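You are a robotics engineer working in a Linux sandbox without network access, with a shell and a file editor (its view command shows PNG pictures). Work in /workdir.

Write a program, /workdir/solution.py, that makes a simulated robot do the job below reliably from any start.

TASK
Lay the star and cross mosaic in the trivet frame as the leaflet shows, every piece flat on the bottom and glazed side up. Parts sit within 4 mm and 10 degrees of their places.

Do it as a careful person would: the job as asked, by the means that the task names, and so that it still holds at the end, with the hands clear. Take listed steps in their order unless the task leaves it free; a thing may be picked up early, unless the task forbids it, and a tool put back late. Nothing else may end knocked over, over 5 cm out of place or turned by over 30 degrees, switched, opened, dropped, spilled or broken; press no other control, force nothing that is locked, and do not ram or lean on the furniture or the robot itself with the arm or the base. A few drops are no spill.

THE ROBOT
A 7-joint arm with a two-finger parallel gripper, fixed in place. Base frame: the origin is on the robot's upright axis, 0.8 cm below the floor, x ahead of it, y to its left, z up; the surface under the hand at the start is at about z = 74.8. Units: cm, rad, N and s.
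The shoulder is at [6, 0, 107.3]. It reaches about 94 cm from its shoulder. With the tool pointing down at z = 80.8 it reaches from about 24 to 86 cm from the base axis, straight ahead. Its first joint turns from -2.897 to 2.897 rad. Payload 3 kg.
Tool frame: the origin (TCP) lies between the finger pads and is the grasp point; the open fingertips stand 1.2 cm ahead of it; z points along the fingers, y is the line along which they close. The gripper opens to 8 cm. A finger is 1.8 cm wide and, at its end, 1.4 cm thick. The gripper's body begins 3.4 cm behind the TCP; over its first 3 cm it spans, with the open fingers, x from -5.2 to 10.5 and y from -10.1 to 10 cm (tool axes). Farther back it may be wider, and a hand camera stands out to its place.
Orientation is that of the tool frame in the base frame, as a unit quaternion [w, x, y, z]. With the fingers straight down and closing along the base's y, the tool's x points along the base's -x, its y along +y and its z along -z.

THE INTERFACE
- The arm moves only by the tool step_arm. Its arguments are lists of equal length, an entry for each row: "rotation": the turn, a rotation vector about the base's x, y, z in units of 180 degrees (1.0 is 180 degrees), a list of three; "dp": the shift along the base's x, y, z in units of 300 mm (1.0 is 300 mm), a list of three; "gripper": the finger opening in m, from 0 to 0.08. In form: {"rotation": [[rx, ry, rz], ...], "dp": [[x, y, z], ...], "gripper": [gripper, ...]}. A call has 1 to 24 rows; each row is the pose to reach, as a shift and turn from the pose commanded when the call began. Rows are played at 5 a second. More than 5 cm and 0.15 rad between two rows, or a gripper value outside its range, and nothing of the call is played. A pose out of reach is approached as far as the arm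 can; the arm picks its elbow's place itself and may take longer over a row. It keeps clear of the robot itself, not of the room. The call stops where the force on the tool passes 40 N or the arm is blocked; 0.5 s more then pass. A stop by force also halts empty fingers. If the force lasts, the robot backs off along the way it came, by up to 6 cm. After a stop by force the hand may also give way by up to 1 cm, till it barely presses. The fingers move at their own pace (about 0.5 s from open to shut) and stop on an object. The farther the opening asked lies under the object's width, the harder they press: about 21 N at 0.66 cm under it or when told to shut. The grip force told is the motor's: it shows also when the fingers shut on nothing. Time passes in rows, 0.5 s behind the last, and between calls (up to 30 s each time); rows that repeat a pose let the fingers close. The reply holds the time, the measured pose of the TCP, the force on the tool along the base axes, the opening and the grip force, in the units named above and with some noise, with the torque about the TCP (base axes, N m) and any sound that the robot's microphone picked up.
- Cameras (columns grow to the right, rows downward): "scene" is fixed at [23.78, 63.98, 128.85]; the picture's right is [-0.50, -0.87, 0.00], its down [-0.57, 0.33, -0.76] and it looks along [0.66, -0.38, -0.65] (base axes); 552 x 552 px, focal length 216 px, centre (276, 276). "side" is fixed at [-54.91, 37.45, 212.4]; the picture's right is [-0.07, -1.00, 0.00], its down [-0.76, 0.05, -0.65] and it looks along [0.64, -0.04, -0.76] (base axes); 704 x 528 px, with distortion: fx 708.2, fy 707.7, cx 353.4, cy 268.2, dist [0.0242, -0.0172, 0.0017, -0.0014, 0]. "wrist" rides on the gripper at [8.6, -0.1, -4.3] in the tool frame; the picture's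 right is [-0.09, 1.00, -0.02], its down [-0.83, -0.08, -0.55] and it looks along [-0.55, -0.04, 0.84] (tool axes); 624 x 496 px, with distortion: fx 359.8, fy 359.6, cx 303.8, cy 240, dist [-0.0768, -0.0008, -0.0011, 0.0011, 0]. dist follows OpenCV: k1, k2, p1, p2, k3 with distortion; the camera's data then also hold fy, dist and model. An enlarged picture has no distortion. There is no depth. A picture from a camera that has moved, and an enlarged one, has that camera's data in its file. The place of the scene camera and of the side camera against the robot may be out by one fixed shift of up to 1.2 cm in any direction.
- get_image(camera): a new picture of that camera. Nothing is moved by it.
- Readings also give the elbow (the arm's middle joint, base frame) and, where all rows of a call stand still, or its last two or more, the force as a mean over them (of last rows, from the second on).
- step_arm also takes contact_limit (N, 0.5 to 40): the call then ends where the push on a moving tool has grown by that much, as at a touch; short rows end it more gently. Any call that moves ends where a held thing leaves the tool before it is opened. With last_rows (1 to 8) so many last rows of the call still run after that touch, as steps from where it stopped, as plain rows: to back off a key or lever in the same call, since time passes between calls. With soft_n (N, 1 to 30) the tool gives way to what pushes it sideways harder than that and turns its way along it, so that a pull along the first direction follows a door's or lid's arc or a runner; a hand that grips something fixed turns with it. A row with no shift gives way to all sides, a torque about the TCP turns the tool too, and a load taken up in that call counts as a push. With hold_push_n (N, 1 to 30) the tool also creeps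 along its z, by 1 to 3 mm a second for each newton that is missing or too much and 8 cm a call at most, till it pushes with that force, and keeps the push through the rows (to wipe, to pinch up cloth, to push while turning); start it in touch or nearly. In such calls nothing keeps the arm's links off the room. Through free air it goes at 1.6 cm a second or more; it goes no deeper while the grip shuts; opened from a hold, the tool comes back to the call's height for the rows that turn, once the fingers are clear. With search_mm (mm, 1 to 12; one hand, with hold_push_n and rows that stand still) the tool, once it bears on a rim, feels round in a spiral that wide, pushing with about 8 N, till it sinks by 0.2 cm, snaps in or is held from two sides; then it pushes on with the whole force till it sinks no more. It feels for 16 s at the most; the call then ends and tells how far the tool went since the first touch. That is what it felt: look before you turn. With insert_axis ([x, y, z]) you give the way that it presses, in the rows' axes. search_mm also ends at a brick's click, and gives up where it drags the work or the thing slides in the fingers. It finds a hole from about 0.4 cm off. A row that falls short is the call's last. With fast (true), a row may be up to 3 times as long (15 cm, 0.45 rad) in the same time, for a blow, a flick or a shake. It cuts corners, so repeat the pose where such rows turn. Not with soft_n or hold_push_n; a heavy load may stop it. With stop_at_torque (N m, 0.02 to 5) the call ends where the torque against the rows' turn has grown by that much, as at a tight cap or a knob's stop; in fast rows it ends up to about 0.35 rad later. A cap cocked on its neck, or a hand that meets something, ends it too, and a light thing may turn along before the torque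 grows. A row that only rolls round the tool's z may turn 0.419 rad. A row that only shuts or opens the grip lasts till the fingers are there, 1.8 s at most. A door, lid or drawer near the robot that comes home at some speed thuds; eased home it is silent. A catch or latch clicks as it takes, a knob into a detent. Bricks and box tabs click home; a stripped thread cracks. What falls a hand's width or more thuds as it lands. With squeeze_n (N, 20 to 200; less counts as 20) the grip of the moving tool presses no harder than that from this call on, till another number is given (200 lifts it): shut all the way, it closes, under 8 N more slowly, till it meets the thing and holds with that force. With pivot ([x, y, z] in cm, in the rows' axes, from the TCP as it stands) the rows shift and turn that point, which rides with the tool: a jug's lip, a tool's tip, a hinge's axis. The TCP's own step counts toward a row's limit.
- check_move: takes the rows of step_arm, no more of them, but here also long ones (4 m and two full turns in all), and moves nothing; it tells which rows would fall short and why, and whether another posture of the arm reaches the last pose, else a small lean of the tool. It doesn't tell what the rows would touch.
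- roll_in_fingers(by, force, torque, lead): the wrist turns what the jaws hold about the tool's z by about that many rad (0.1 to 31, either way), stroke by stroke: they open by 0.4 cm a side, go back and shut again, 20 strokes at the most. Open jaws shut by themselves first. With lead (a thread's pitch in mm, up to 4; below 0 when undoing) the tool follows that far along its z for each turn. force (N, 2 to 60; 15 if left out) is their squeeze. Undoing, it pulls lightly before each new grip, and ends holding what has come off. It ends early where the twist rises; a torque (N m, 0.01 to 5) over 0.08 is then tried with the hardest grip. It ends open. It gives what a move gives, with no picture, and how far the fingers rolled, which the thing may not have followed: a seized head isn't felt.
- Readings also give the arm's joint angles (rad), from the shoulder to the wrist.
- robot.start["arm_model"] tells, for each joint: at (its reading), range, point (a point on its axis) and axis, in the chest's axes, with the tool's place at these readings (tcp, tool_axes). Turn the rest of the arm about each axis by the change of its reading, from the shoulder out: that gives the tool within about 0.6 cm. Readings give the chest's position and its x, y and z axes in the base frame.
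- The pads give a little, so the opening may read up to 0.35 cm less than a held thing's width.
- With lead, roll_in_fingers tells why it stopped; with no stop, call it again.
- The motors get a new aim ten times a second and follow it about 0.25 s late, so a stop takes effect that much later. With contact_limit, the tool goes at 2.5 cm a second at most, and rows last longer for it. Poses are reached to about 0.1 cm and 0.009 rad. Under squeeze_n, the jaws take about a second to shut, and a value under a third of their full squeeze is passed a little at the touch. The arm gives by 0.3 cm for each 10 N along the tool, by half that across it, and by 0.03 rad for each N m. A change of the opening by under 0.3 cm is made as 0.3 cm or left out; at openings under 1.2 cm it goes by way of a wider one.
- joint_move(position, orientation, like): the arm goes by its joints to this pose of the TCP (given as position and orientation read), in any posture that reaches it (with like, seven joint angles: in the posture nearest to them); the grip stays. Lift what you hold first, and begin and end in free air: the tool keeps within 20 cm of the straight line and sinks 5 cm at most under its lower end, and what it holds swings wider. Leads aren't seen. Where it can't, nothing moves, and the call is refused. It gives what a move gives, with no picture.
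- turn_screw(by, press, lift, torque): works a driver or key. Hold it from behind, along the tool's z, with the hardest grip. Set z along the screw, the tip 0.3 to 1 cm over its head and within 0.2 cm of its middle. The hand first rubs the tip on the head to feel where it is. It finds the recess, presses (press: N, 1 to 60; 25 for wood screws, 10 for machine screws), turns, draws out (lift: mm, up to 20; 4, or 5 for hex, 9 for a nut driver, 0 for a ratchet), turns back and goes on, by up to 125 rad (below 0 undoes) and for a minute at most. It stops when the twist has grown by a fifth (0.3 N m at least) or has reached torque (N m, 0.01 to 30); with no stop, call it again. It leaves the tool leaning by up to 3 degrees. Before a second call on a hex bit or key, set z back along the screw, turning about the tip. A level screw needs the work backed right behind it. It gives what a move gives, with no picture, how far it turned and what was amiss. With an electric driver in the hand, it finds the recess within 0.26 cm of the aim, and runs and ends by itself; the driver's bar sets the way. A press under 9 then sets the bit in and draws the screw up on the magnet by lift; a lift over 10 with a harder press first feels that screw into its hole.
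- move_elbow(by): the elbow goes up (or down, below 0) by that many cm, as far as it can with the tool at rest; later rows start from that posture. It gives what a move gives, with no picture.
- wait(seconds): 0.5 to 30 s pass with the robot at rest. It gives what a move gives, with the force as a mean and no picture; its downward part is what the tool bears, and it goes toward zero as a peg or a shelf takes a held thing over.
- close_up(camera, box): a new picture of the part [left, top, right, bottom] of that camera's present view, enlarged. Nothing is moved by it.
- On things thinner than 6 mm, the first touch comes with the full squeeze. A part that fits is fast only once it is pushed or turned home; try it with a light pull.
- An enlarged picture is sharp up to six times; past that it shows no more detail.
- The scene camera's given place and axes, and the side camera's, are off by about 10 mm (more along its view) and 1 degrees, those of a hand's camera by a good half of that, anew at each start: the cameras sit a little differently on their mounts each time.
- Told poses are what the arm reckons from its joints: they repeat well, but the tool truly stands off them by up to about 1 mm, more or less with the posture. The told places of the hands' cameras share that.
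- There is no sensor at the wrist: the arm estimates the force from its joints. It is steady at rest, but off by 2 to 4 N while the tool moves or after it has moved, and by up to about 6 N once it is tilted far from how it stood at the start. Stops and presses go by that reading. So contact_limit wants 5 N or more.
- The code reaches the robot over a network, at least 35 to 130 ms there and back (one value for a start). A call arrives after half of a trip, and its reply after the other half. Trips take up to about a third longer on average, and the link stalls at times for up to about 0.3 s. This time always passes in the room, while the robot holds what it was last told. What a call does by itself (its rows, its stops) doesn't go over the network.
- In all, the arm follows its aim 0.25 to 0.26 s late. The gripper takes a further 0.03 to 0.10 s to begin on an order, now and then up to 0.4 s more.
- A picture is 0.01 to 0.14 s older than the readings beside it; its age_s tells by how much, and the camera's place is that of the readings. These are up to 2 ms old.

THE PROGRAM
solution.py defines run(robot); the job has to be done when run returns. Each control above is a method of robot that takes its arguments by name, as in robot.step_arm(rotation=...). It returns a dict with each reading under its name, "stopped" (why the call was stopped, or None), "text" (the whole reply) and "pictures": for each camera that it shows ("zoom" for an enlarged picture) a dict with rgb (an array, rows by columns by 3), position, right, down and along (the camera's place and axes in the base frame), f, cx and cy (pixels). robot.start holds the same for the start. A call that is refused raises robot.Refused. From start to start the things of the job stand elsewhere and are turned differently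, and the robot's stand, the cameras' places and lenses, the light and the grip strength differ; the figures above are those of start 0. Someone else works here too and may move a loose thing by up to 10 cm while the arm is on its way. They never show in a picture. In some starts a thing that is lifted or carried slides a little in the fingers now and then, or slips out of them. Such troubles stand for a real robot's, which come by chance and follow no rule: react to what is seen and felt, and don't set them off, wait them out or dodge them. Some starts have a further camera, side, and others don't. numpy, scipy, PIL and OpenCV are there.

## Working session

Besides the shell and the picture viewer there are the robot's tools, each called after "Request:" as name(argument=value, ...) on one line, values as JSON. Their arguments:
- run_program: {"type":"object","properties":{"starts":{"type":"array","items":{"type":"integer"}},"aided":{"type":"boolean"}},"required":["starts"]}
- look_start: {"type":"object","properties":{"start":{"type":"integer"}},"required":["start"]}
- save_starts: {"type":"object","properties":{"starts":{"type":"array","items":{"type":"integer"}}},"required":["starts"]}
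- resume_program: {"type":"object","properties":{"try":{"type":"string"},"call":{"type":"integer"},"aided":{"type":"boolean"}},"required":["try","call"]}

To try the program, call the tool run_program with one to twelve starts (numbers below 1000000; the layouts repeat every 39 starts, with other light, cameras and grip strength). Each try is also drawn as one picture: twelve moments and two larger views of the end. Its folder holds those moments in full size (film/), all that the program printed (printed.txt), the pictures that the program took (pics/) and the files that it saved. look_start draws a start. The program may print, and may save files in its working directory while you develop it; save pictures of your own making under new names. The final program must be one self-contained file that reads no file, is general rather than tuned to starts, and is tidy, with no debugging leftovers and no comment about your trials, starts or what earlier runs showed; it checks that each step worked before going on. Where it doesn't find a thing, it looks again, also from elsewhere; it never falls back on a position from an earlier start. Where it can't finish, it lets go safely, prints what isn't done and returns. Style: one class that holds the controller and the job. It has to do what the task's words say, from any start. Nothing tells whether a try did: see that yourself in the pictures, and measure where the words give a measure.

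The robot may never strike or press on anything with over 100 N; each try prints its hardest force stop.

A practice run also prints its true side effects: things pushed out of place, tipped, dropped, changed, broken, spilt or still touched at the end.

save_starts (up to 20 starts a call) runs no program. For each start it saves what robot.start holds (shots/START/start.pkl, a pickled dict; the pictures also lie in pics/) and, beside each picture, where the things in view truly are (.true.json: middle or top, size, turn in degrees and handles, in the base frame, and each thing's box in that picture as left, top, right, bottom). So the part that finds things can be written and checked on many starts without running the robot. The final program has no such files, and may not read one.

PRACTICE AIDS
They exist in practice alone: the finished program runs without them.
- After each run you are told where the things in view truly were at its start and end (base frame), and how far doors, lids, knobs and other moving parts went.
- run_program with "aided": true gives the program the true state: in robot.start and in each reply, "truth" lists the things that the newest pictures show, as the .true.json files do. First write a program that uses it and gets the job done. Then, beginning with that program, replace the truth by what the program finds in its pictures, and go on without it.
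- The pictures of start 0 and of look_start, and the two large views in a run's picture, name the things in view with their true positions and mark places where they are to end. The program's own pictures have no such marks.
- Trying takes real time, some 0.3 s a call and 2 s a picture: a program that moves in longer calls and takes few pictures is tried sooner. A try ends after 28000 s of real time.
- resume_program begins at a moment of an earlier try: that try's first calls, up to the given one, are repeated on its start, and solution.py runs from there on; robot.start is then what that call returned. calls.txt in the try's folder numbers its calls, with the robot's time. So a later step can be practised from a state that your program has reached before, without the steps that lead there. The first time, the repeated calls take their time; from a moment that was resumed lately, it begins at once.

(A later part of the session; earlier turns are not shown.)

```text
truly, at the end (base frame, cm): trivet frame middle [52.5, -24.9, 75.6], turned -86.0 degrees; corner piece middle [38.9, -19.0, 75.4], turned -63.0 degrees; edge piece middle [37.0, -4.4, 75.4], turned -137.0 degrees; star piece middle [68.9, -39.4, 75.4], turned -177.0 degrees; corner piece middle [44.5, 7.6, 75.4], turned 36.0 degrees; edge piece middle [46.6, -6.1, 75.4], turned 132.0 degrees; star piece middle [63.5, -12.3, 75.4], turned 82.0 degrees; corner piece middle [34.4, -16.8, 75.4], turned 49.0 degrees; edge piece middle [69.6, -8.3, 75.4], turned -21.0 degrees; star piece middle [50.5, -61.2, 75.4], turned -29.0 degrees; corner piece middle [61.1, -53.6, 75.4], turned -117.0 degrees; edge piece middle [55.9, -51.4, 75.4], turned 26.0 degrees; star piece middle [41.7, -9.1, 75.4], turned -82.0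 degrees; cross piece middle [54.2, -40.3, 75.4], turned -85.0 degrees; leaflet middle [89.2, -27.1, 88.2], turned -84.0 degrees
 t 0.8 [ 43.45  -9.27 110.  ] [43.44, -9.26, 110.05] rot err [0. 0. 0.] F [-0.9, -0.6, -1.0] gap 8.01 0.0 None {}
 t 3.5 [ 61.78  22.1  109.  ] [61.73, 22.11, 108.94] rot err [-0.001 -0.001  0.001] F [-0.7, -0.7, 1.0] gap 8.01 0.0 None {}
 t 6.1 [ 65.02 -10.82 109.  ] [65.02, -10.83, 109.07] rot err [ 0.    -0.004  0.   ] F [-0.5, 0.2, -0.2] gap 8.01 0.0 None {}
 t 8.9 [ 50.31 -40.45 109.  ] [50.29, -40.5, 109.03] rot err [ 0.    -0.002  0.002] F [-0.3, 0.8, -0.3] gap 8.01 0.0 None {}
 t 11.5 [ 22.14 -57.79 109.  ] [22.12, -57.79, 108.98] rot err [0.004 0.001 0.001] F [-0.1, 0.9, -0.8] gap 8.01 0.1 None {}
 t 13.3 [ 31.16 -40.88 108.  ] [31.15, -40.82, 108.05] rot err [ 0.    -0.002  0.001] F [-1.3, 0.2, -0.6] gap 8.01 0.1 None {}
 t 15.5 [ 49.   -21.34 108.  ] [49.05, -21.29, 108.02] rot err [ 0.002 -0.001 -0.001] F [-1.6, -0.4, -1.3] gap 8.01 0.1 None {}
 t 17.8 [ 53.77   4.69 108.  ] [53.74, 4.73, 107.99] rot err [-0.001 -0.002 -0.004] F [-0.7, -1.4, -1.2] gap 8.01 0.0 None {}
 t 20.0 [ 44.03  29.29 108.  ] [44.01, 29.32, 107.96] rot err [-0.007 -0.002 -0.   ] F [-0.6, -0.2, -0.4] gap 8.01 0.1 None {}
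 t 23.2 [ 55.89 -14.67 110.  ] [55.83, -14.7, 110.01] rot err [0.002 0.001 0.001] F [-0.9, 0.1, 2.0] gap 8.01 0.0 None {}
 t 26.6 [ 57.43 -18.87  93.88] [57.43, -18.88, 93.87] rot err [-0.002 -0.001 -0.003] F [0.4, -0.7, 1.4] gap 8.01 0.0 None {}
 t 29.6 [ 52.77 -23.21  89.68] [52.76, -23.21, 89.72] rot err [ 0.002  0.001 -0.004] F [0.5, -0.3, 0.9] gap 8.01 0.0 None {}
 t 32.6 [ 52.14 -29.54  93.88] [52.15, -29.61, 93.87] rot err [ 0.002  0.001 -0.002] F [0.6, 0.9, 0.1] gap 8.01 0.0 None {}
 t 36.0 [ 52.45 -22.26  91.45] [52.46, -22.26, 91.47] rot err [-0.002  0.001  0.001] F [-0.9, -0.4, 1.6] gap 8.01 0.1 None {}

start 36: the program ran to its end; ended at 38 s after 28 calls; force stops 0; side effects: none; picture: runs/007_start36/film.png
truly, at the start (base frame, cm): trivet frame middle [64.2, 32.5, 74.7], turned 69.0 degrees; corner piece middle [38.1, 47.0, 74.5], turned 66.0 degrees; edge piece middle [29.9, 39.6, 74.5], turned 125.0 degrees; star piece middle [43.9, 55.0, 74.5], turned -144.0 degrees; corner piece middle [69.9, 2.3, 74.5], turned -136.0 degrees; edge piece middle [58.6, 68.0, 74.5], turned 77.0 degrees; star piece middle [48.8, 21.4, 74.5], turned 127.0 degrees; corner piece middle [52.9, 48.5, 74.5], turned 147.0 degrees; edge piece middle [75.1, 7.6, 74.5], turned -178.0 degrees; star piece middle [39.3, 66.8, 74.5], turned -124.0 degrees; corner piece middle [62.3, 16.2, 74.5], turned 84.0 degrees; edge piece middle [46.2, 36.2, 74.5], turned -23.0 degrees; star piece middle [82.8, 16.9, 74.5], turned -78.0 degrees; cross piece middle [55.3, 15.6, 74.5], turned 12.0 degrees
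truly, at the end (base frame, cm): trivet frame middle [64.2, 32.5, 74.7], turned 69.0 degrees; corner piece middle [38.1, 47.0, 74.5], turned 66.0 degrees; edge piece middle [29.9, 39.6, 74.5], turned 125.0 degrees; star piece middle [43.9, 55.0, 74.5], turned -144.0 degrees; corner piece middle [69.9, 2.3, 74.5], turned -136.0 degrees; edge piece middle [58.6, 68.0, 74.5], turned 77.0 degrees; star piece middle [48.8, 21.4, 74.5], turned 127.0 degrees; corner piece middle [52.9, 48.5, 74.5], turned 147.0 degrees; edge piece middle [75.1, 7.6, 74.5], turned -178.0 degrees; star piece middle [39.3, 66.8, 74.5], turned -124.0 degrees; corner piece middle [62.3, 16.2, 74.5], turned 84.0 degrees; edge piece middle [46.2, 36.2, 74.5], turned -23.0 degrees; star piece middle [82.8, 16.9, 74.5], turned -78.0 degrees; cross piece middle [55.3, 15.6, 74.5], turned 12.0 degrees; leaflet middle [84.4, 55.7, 87.1], turned -38.0 degrees
 t 1.0 [ 55.5    6.16 110.  ] [55.51, 6.11, 110.0] rot err [ 0.    -0.002  0.   ] F [2.2, -2.6, 1.0] gap 8.0 0.2 None {}
 t 5.1 [ 16.84  59.01 109.  ] [16.82, 59.02, 108.96] rot err [ 0.004 -0.001  0.001] F [0.3, -1.5, 1.0] gap 8.0 0.0 None {}
 t 7.9 [ 46.46  44.3  109.  ] [46.48, 44.27, 108.98] rot err [-0.001  0.002  0.001] F [0.1, -1.9, 1.4] gap 8.0 0.1 None {}
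 t 10.5 [ 63.79  16.13 109.  ] [63.83, 16.05, 109.02] rot err [ 0.004 -0.002  0.004] F [1.1, -0.1, 0.8] gap 8.0 0.0 None {}
 t 13.1 [ 63.56 -16.95 109.  ] [63.56, -17.03, 108.98] rot err [ 0.003 -0.     0.003] F [1.0, 0.3, -0.1] gap 8.0 0.1 None {}
 t 15.0 [ 54.    -0.34 108.  ] [53.96, -0.36, 108.02] rot err [-0.001 -0.004  0.003] F [0.3, -1.4, -1.0] gap 8.0 0.0 None {}
 t 17.2 [ 46.89  25.15 108.  ] [46.85, 25.14, 108.01] rot err [ 0.002 -0.002  0.002] F [-1.6, -3.6, -0.3] gap 8.0 0.1 None {}
 t 19.4 [ 27.35  42.99 108.  ] [27.33, 43.01, 108.01] rot err [ 0.005 -0.     0.002] F [-1.4, -1.8, 0.1] gap 8.0 0.1 None {}
 t 21.6 [  1.32  47.77 108.  ] [1.24, 47.74, 107.96] rot err [ 0.003 -0.003 -0.004] F [-0.3, -1.8, 1.8] gap 8.0 0.0 None {}
 t 25.0 [ 44.89  34.52 110.  ] [44.94, 34.48, 109.98] rot err [ 0.001 -0.001 -0.003] F [2.5, 1.0, -0.8] gap 8.0 0.1 None {}
 t 28.4 [56.89 38.29 92.98] [56.92, 38.33, 92.94] rot err [-0.001 -0.002 -0.005] F [2.3, -0.5, -0.2] gap 8.0 0.1 None {}
 t 31.4 [58.09 32.04 88.78] [58.04, 32.05, 88.82] rot err [ 0.002 -0.001  0.004] F [0.4, -1.4, 0.5] gap 8.0 0.0 None {}
 t 34.4 [63.13 28.14 92.98] [63.14, 28.07, 92.98] rot err [ 0.002  0.003 -0.004] F [1.6, -0.9, -0.6] gap 8.0 0.1 None {}
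 t 37.8 [57.12 32.27 90.55] [57.1, 32.23, 90.52] rot err [-0.001  0.    -0.002] F [0.4, -0.7, -1.0] gap 8.0 0.1 None {}

start 37: the program ran to its end; ended at 39 s after 28 calls; force stops 0; side effects: none; picture: runs/007_start37/film.png
truly, at the start (base frame, cm): trivet frame middle [52.1, 24.3, 74.5], turned -38.0 degrees; corner piece middle [13.8, 44.9, 74.3], turned 162.0 degrees; edge piece middle [47.8, 45.0, 74.3], turned 69.0 degrees; star piece middle [83.8, 12.2, 74.3], turned -170.0 degrees; corner piece middle [55.3, 0.0, 74.3], turned 179.0 degrees; edge piece middle [32.5, 36.4, 74.3], turned 100.0 degrees; star piece middle [22.5, 42.4, 74.3], turned -98.0 degrees; corner piece middle [29.2, 20.3, 74.3], turned -34.0 degrees; edge piece middle [57.8, 42.0, 74.3], turned 131.0 degrees; star piece middle [41.7, 50.7, 74.3], turned 6.0 degrees; corner piece middle [77.4, 0.9, 74.3], turned -102.0 degrees; edge piece middle [67.0, 8.9, 74.3], turned 31.0 degrees; star piece middle [43.7, 8.4, 74.3], turned 153.0 degrees; cross piece middle [76.0, 20.9, 74.3], turned -129.0 degrees; number five tile middle [4.8, 47.5, 78.3], turned -38.0 degrees; sprig tile middle [-0.8, 51.9, 78.3], turned -38.0 degrees
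truly, at the end (base frame, cm): trivet frame middle [52.1, 24.3, 74.5], turned -38.0 degrees; corner piece middle [13.8, 44.9, 74.3], turned 162.0 degrees; edge piece middle [47.8, 45.0, 74.3], turned 69.0 degrees; star piece middle [83.8, 12.2, 74.3], turned -170.0 degrees; corner piece middle [55.3, 0.0, 74.3], turned 179.0 degrees; edge piece middle [32.5, 36.4, 74.3], turned 100.0 degrees; star piece middle [22.5, 42.4, 74.3], turned -98.0 degrees; corner piece middle [29.2, 20.3, 74.3], turned -34.0 degrees; edge piece middle [57.8, 42.0, 74.3], turned 131.0 degrees; star piece middle [41.7, 50.7, 74.3], turned 6.0 degrees; corner piece middle [77.4, 0.9, 74.3], turned -102.0 degrees; edge piece middle [67.0, 8.9, 74.3], turned 31.0 degrees; star piece middle [43.7, 8.4, 74.3], turned 153.0 degrees; cross piece middle [76.0, 20.9, 74.3], turned -129.0 degrees; leaflet middle [76.7, 45.7, 86.6], turned -42.0 degrees
 t 1.2 [ 21.47  43.51 110.  ] [21.5, 43.58, 110.02] rot err [0. 0. 0.] F [-0.9, 0.7, -0.1] gap 7.99 0.0 None {}
 t 4.2 [ 19.1   58.55 109.  ] [19.05, 58.57, 108.96] rot err [-0.004  0.001 -0.   ] F [0.1, 0.1, -1.6] gap 7.99 0.0 None {}
 t 7.1 [ 48.13  42.72 109.  ] [48.16, 42.7, 109.02] rot err [ 0.003 -0.002 -0.   ] F [0.3, 1.0, 0.4] gap 7.99 0.1 None {}
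 t 9.8 [ 64.37  13.9  109.  ] [64.39, 13.9, 109.0] rot err [0.001 0.003 0.002] F [0.6, 1.2, 0.9] gap 7.99 0.0 None {}
 t 12.7 [ 62.86 -19.14 109.  ] [62.88, -19.17, 108.96] rot err [ 0.004  0.003 -0.   ] F [-0.4, 1.6, 0.3] gap 7.99 0.0 None {}
 t 14.7 [ 53.95  -2.18 108.  ] [53.94, -2.13, 108.06] rot err [-0.002 -0.002  0.004] F [1.2, 0.9, 0.6] gap 7.99 0.0 None {}
 t 17.2 [ 47.82  23.56 108.  ] [47.81, 23.59, 107.99] rot err [-0.001  0.003 -0.   ] F [0.8, 0.9, -0.5] gap 7.99 0.0 None {}
 t 19.7 [ 28.98  42.14 108.  ] [28.93, 42.16, 108.03] rot err [-0.001 -0.003 -0.   ] F [1.1, 2.5, -0.6] gap 7.99 0.0 None {}
 t 22.0 [  3.16  47.92 108.  ] [3.13, 47.96, 108.0] rot err [-0.002 -0.002 -0.001] F [0.5, 1.4, 0.3] gap 7.99 0.0 None {}
 t 25.3 [ 46.19  33.   110.  ] [46.24, 33.04, 109.99] rot err [ 0.003 -0.002  0.   ] F [-2.4, -0.2, 0.4] gap 7.99 0.1 None {}
 t 28.9 [50.59 31.96 92.78] [50.59, 31.94, 92.8] rot err [-0.001 -0.002 -0.001] F [-0.1, 1.0, 0.2] gap 7.99 0.1 None {}
 t 32.0 [51.55 25.66 88.58] [51.59, 25.64, 88.63] rot err [ 0.003  0.003 -0.004] F [0.9, 0.8, 0.0] gap 7.99 0.0 None {}
 t 35.1 [56.44 21.57 92.78] [56.39, 21.58, 92.8] rot err [-0.002  0.001 -0.   ] F [-1.0, 1.0, -0.8] gap 7.99 0.1 None {}
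 t 38.7 [50.59 25.93 90.35] [50.57, 25.98, 90.42] rot err [0.003 0.001 0.006] F [0.0, 0.6, 1.0] gap 7.99 0.1 None {}
```

```bash
cd /workdir; ls; cat dev/base.py; cat solution.py | tail -60; ls runs/007_start1 runs/007_start1/pics
```

```text
dev
pics
runs
shots
solution.py
start0
import numpy as np, pickle, cv2, time
from scipy.spatial.transform import Rotation as Rot
def R_of(q): return Rot.from_quat([q[1],q[2],q[3],q[0]])
def ori(yaw,lean=0):
    return Rot.from_euler('z',yaw,degrees=True)*Rot.from_euler('y',180-lean,degrees=True)
class C:
    def __init__(s,robot):
        s.r=robot; s.p=np.array(robot.start['position'],float); s.R=R_of(robot.start['orientation']); s.g=0.08; s.log=[]
    def go(s,p,R=None,g=None,step=4,hold=0,tag='',**kw):
        if g is not None: s.g=g
        if R is None: R=s.R
        p=np.array(p,float)
        while True:
            d=p-s.p; w=(R*s.R.inv()).as_rotvec()
            n=max(1,int(np.ceil(max(np.linalg.norm(d)/step,np.linalg.norm(w)/0.13))))
            m=min(n,20); ks=list(range(m))+([m-1]*hold if m==n else [])
            out=s.r.step_arm(rotation=[(w*(k+1)/n/np.pi).tolist() for k in ks],dp=[(d*(k+1)/n/30).tolist() for k in ks],gripper=[s.g]*len(ks),**kw)
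            s.p=s.p+d*m/n; s.R=Rot.from_rotvec(w*m/n)*s.R
            if out['stopped']: break
            if m==n: break
        print(tag,'t',out['time_s'],s.p.round(2),out['position'],'rot err',(R_of(out['orientation'])*s.R.inv()).as_rotvec().round(3),'F',out['force'],'gap',out['finger_gap'],out['grip_force'],out['stopped'],{k:v for k,v in out.items() if k not in ['stopped', 'text', 'time_s', 'position', 'orientation', 'force', 'mean force', 'wrist_torque', 'finger_gap', 'grip_force', 'joint angles', 'elbow', "joints allow a turn about the tool's z of", 'chest position', 'chest axes', 'truth', 'pictures']})
        if out['stopped']:
            s.p=np.array(out['position'],float)
        s.out=out
        return out
    def pic(s,tag='',box=None):
        o=s.r.get_image(camera='wrist') if box is None else s.r.close_up(camera='wrist',box=[int(b) for b in box])
        o['tag']=tag; o['arm']=s.out; s.log.append(o); return o
    def zoom(s,tag,P,half):
        w=s.r.start['pictures']['wrist']; R0=R_of(s.r.start['orientation'])
        Q=R0.apply(s.R.inv().apply(np.array(P)-s.p))+s.r.start['position']-w['position']
        z=Q@w['along']; u=w['cx']+w['f']*Q@w['right']/z; v=w['cy']+w['f']*Q@w['down']/z; h=half*w['f']/z
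        return s.pic(tag,[max(0,u-1.25*h),max(0,v-h),min(624,u+1.25*h),min(496,v+h)])
import numpy as np, pickle, cv2, time
from scipy.spatial.transform import Rotation as Rot
def R_of(q): return Rot.from_quat([q[1],q[2],q[3],q[0]])
def ori(yaw,lean=0):
    return Rot.from_euler('z',yaw,degrees=True)*Rot.from_euler('y',180-lean,degrees=True)
class C:
    def __init__(s,robot):
        s.r=robot; s.p=np.array(robot.start['position'],float); s.R=R_of(robot.start['orientation']); s.g=0.08; s.log=[]
    def go(s,p,R=None,g=None,step=4,hold=0,tag='',**kw):
        if g is not None: s.g=g
        if R is None: R=s.R
        p=np.array(p,float)
        while True:
            d=p-s.p; w=(R*s.R.inv()).as_rotvec()
            n=max(1,int(np.ceil(max(np.linalg.norm(d)/step,np.linalg.norm(w)/0.13))))
            m=min(n,20); ks=list(range(m))+([m-1]*hold if m==n else [])
            out=s.r.step_arm(rotation=[(w*(k+1)/n/np.pi).tolist() for k in ks],dp=[(d*(k+1)/n/30).tolist() for k in ks],gripper=[s.g]*len(ks),**kw)
            s.p=s.p+d*m/n; s.R=Rot.from_rotvec(w*m/n)*s.R
            if out['stopped']: break
            if m==n: break
        print(tag,'t',out['time_s'],s.p.round(2),out['position'],'rot err',(R_of(out['orientation'])*s.R.inv()).as_rotvec().round(3),'F',out['force'],'gap',out['finger_gap'],out['grip_force'],out['stopped'],{k:v for k,v in out.items() if k not in ['stopped', 'text', 'time_s', 'position', 'orientation', 'force', 'mean force', 'wrist_torque', 'finger_gap', 'grip_force', 'joint angles', 'elbow', "joints allow a turn about the tool's z of", 'chest position', 'chest axes', 'truth', 'pictures']})
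        if out['stopped']:
            s.p=np.array(out['position'],float)
        s.out=out
        return out
    def pic(s,tag='',box=None):
        o=s.r.get_image(camera='wrist') if box is None else s.r.close_up(camera='wrist',box=[int(b) for b in box])
        o['tag']=tag; o['arm']=s.out; s.log.append(o); return o
    def zoom(s,tag,P,half):
        w=s.r.start['pictures']['wrist']; R0=R_of(s.r.start['orientation'])
        Q=R0.apply(s.R.inv().apply(np.array(P)-s.p))+s.r.start['position']-w['position']
        z=Q@w['along']; u=w['cx']+w['f']*Q@w['right']/z; v=w['cy']+w['f']*Q@w['down']/z; h=half*w['f']/z
        return s.pic(tag,[max(0,u-1.25*h),max(0,v-h),min(624,u+1.25*h),min(496,v+h)])
def run(robot):
    c=C(robot)
    def pol(r,a,z): return [6+r*np.cos(np.radians(a)),r*np.sin(np.radians(a)),z]
    c.go([*c.p[:2],110])
    T=[t for t in robot.start['truth'] if t['name']=='trivet frame'][0]
    s=T['size'][1]/22.4; y=np.radians(T['yaw']+90)
    F=np.array(T['centre'])+3.5*s*np.array([np.cos(y),np.sin(y),0])
    fa=np.degrees(np.arctan2(F[1],F[0]-6))
    for a in [48,16,-16,-48]:
        c.go(pol(60,fa+a,109),ori(fa+a,-20),hold=1); c.pic('outer')
    for a in [-32,0,32,64]:
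        c.go(pol(48,fa+a,108),ori(fa+a,-33),hold=1); c.pic('inner')
    c.go(pol(52,fa+10,110),ori(fa+10,25),hold=1); c.pic('leaflet')
    def look(P,yaw,lean,d,tag,half):
        R=ori(yaw,lean); cam=np.array([8.8,0,-4.4]); al=np.array([-0.55,0,0.84])
        c.go(np.array(P)-R.apply(cam+d*al),R,hold=1); o=c.pic(tag)
        if half: c.zoom(tag+'zoom',P,half)
    for y,l,d in [(-80,0,27),(0,0,22),(80,0,27),(170,-30,24)]:
        look(F,fa+y,l,d,'calib',10 if y==170 else 0)
    pickle.dump((robot.start,c.log),open('log.pkl','wb'))
runs/007_start1:
calls.txt
film
film.png
log.pkl
pics
printed.txt
solution.py

runs/007_start1/pics:
000_scene.json
000_scene.png
000_side.json
000_side.png
000_wrist.json
000_wrist.png
003_wrist.json
003_wrist.png
006_wrist.json
006_wrist.png
008_wrist.json
008_wrist.png
011_wrist.json
011_wrist.png
013_wrist.json
013_wrist.png
015_wrist.json
015_wrist.png
018_wrist.json
018_wrist.png
020_wrist.json
020_wrist.png
023_wrist.json
023_wrist.png
025_wrist.json
025_wrist.png
028_wrist.json
028_wrist.png
030_wrist.json
030_wrist.png
033_wrist.json
033_wrist.png
034_zoom.json
034_zoom.png
```

```bash
cd /workdir; cat dev/mont.py; python dev/mont.py dev/m.png 4 480 $(ls runs/007_start1/pics/*wrist*.png | head -16)
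```

```text
import sys,cv2,numpy as np
out=sys.argv[1]; nc=int(sys.argv[2]); W=int(sys.argv[3]); ims=[]
import os
for f in sys.argv[4:]:
    im=cv2.imread(f); H=int(W*0.8); s=min(W/im.shape[1],H/im.shape[0]); im=cv2.resize(im,None,fx=s,fy=s,interpolation=cv2.INTER_AREA if s<1 else cv2.INTER_CUBIC)[:H,:W]
    c=np.zeros((H,W,3),np.uint8); c[:im.shape[0],:im.shape[1]]=im
    lab=f.split('/'); lab=(lab[-3][-7:]+' ' if len(lab)>2 else '')+lab[-1][:-4]
    cv2.putText(c,lab,(3,14),0,0.45,(0,255,255),1); ims.append(c)
while len(ims)%nc: ims.append(ims[0]*0)
cv2.imwrite(out,np.vstack([np.hstack(ims[k:k+nc]) for k in range(0,len(ims),nc)]))
```

View /workdir/dev/m.png

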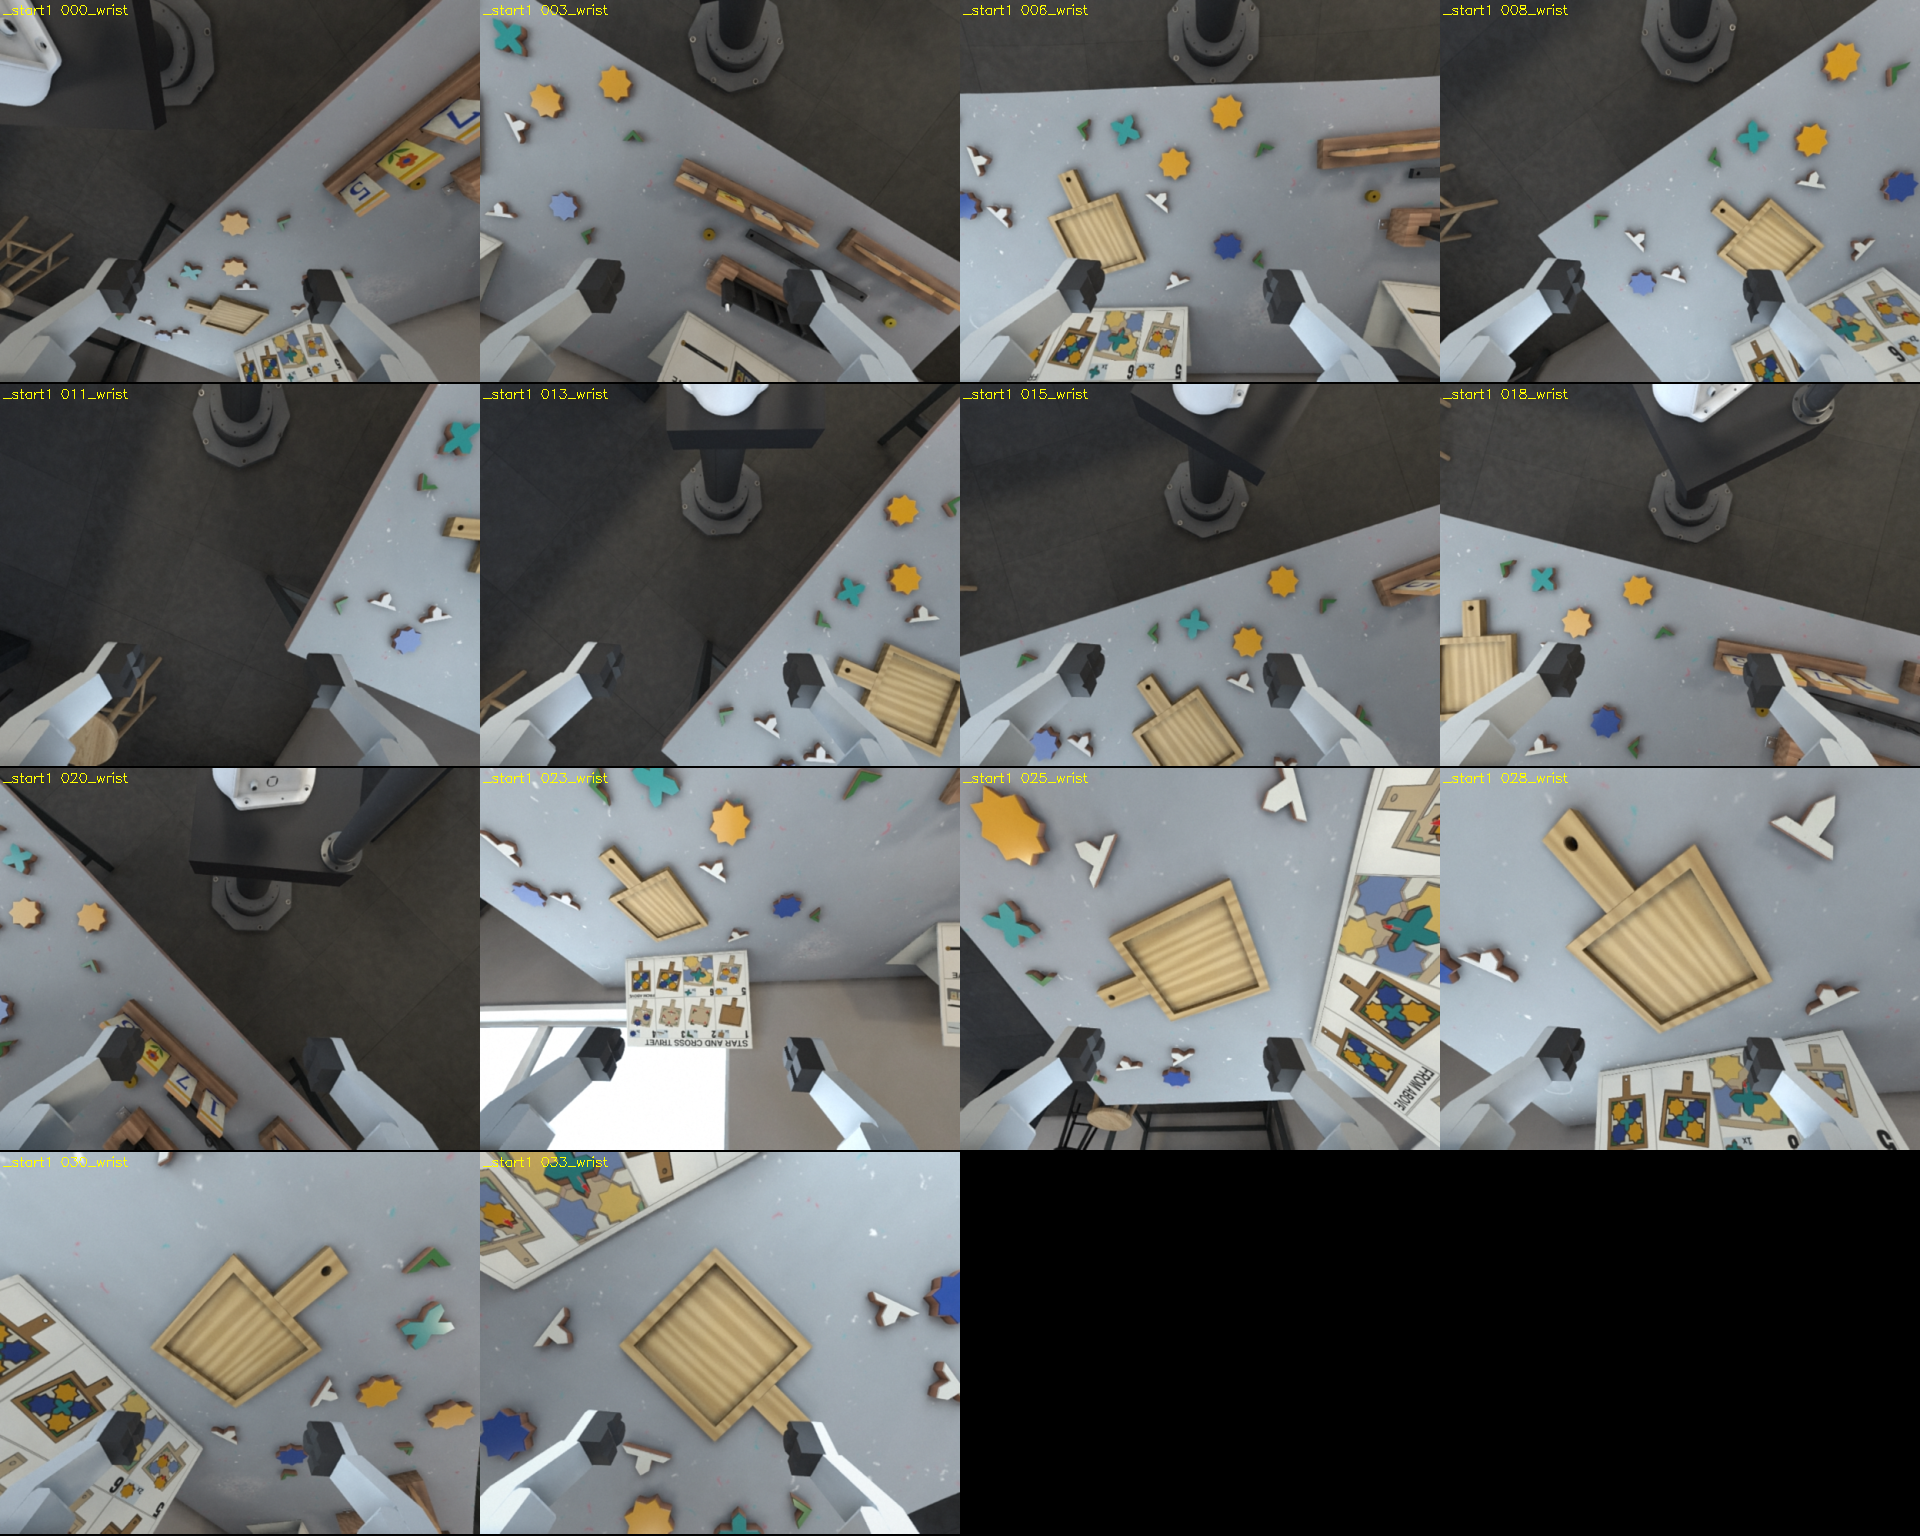

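```bash
cd /workdir; L=""; for s in 3 5 7 12 20 22 28 29 31 36 37; do f=($(ls runs/007_start$s/pics/*wrist*.png)); L="$L ${f[2]}"; done;  python dev/mont.py dev/m.png 4 500 $L;  L=""; for s in 3 5 7 12 20 22 28 29 31 36 37; do f=($(ls runs/007_start$s/pics/*wrist*.png)); L="$L ${f[11]}"; done;  python dev/mont.py dev/m2.png 4 500 $L
```

```text
(no output)
```

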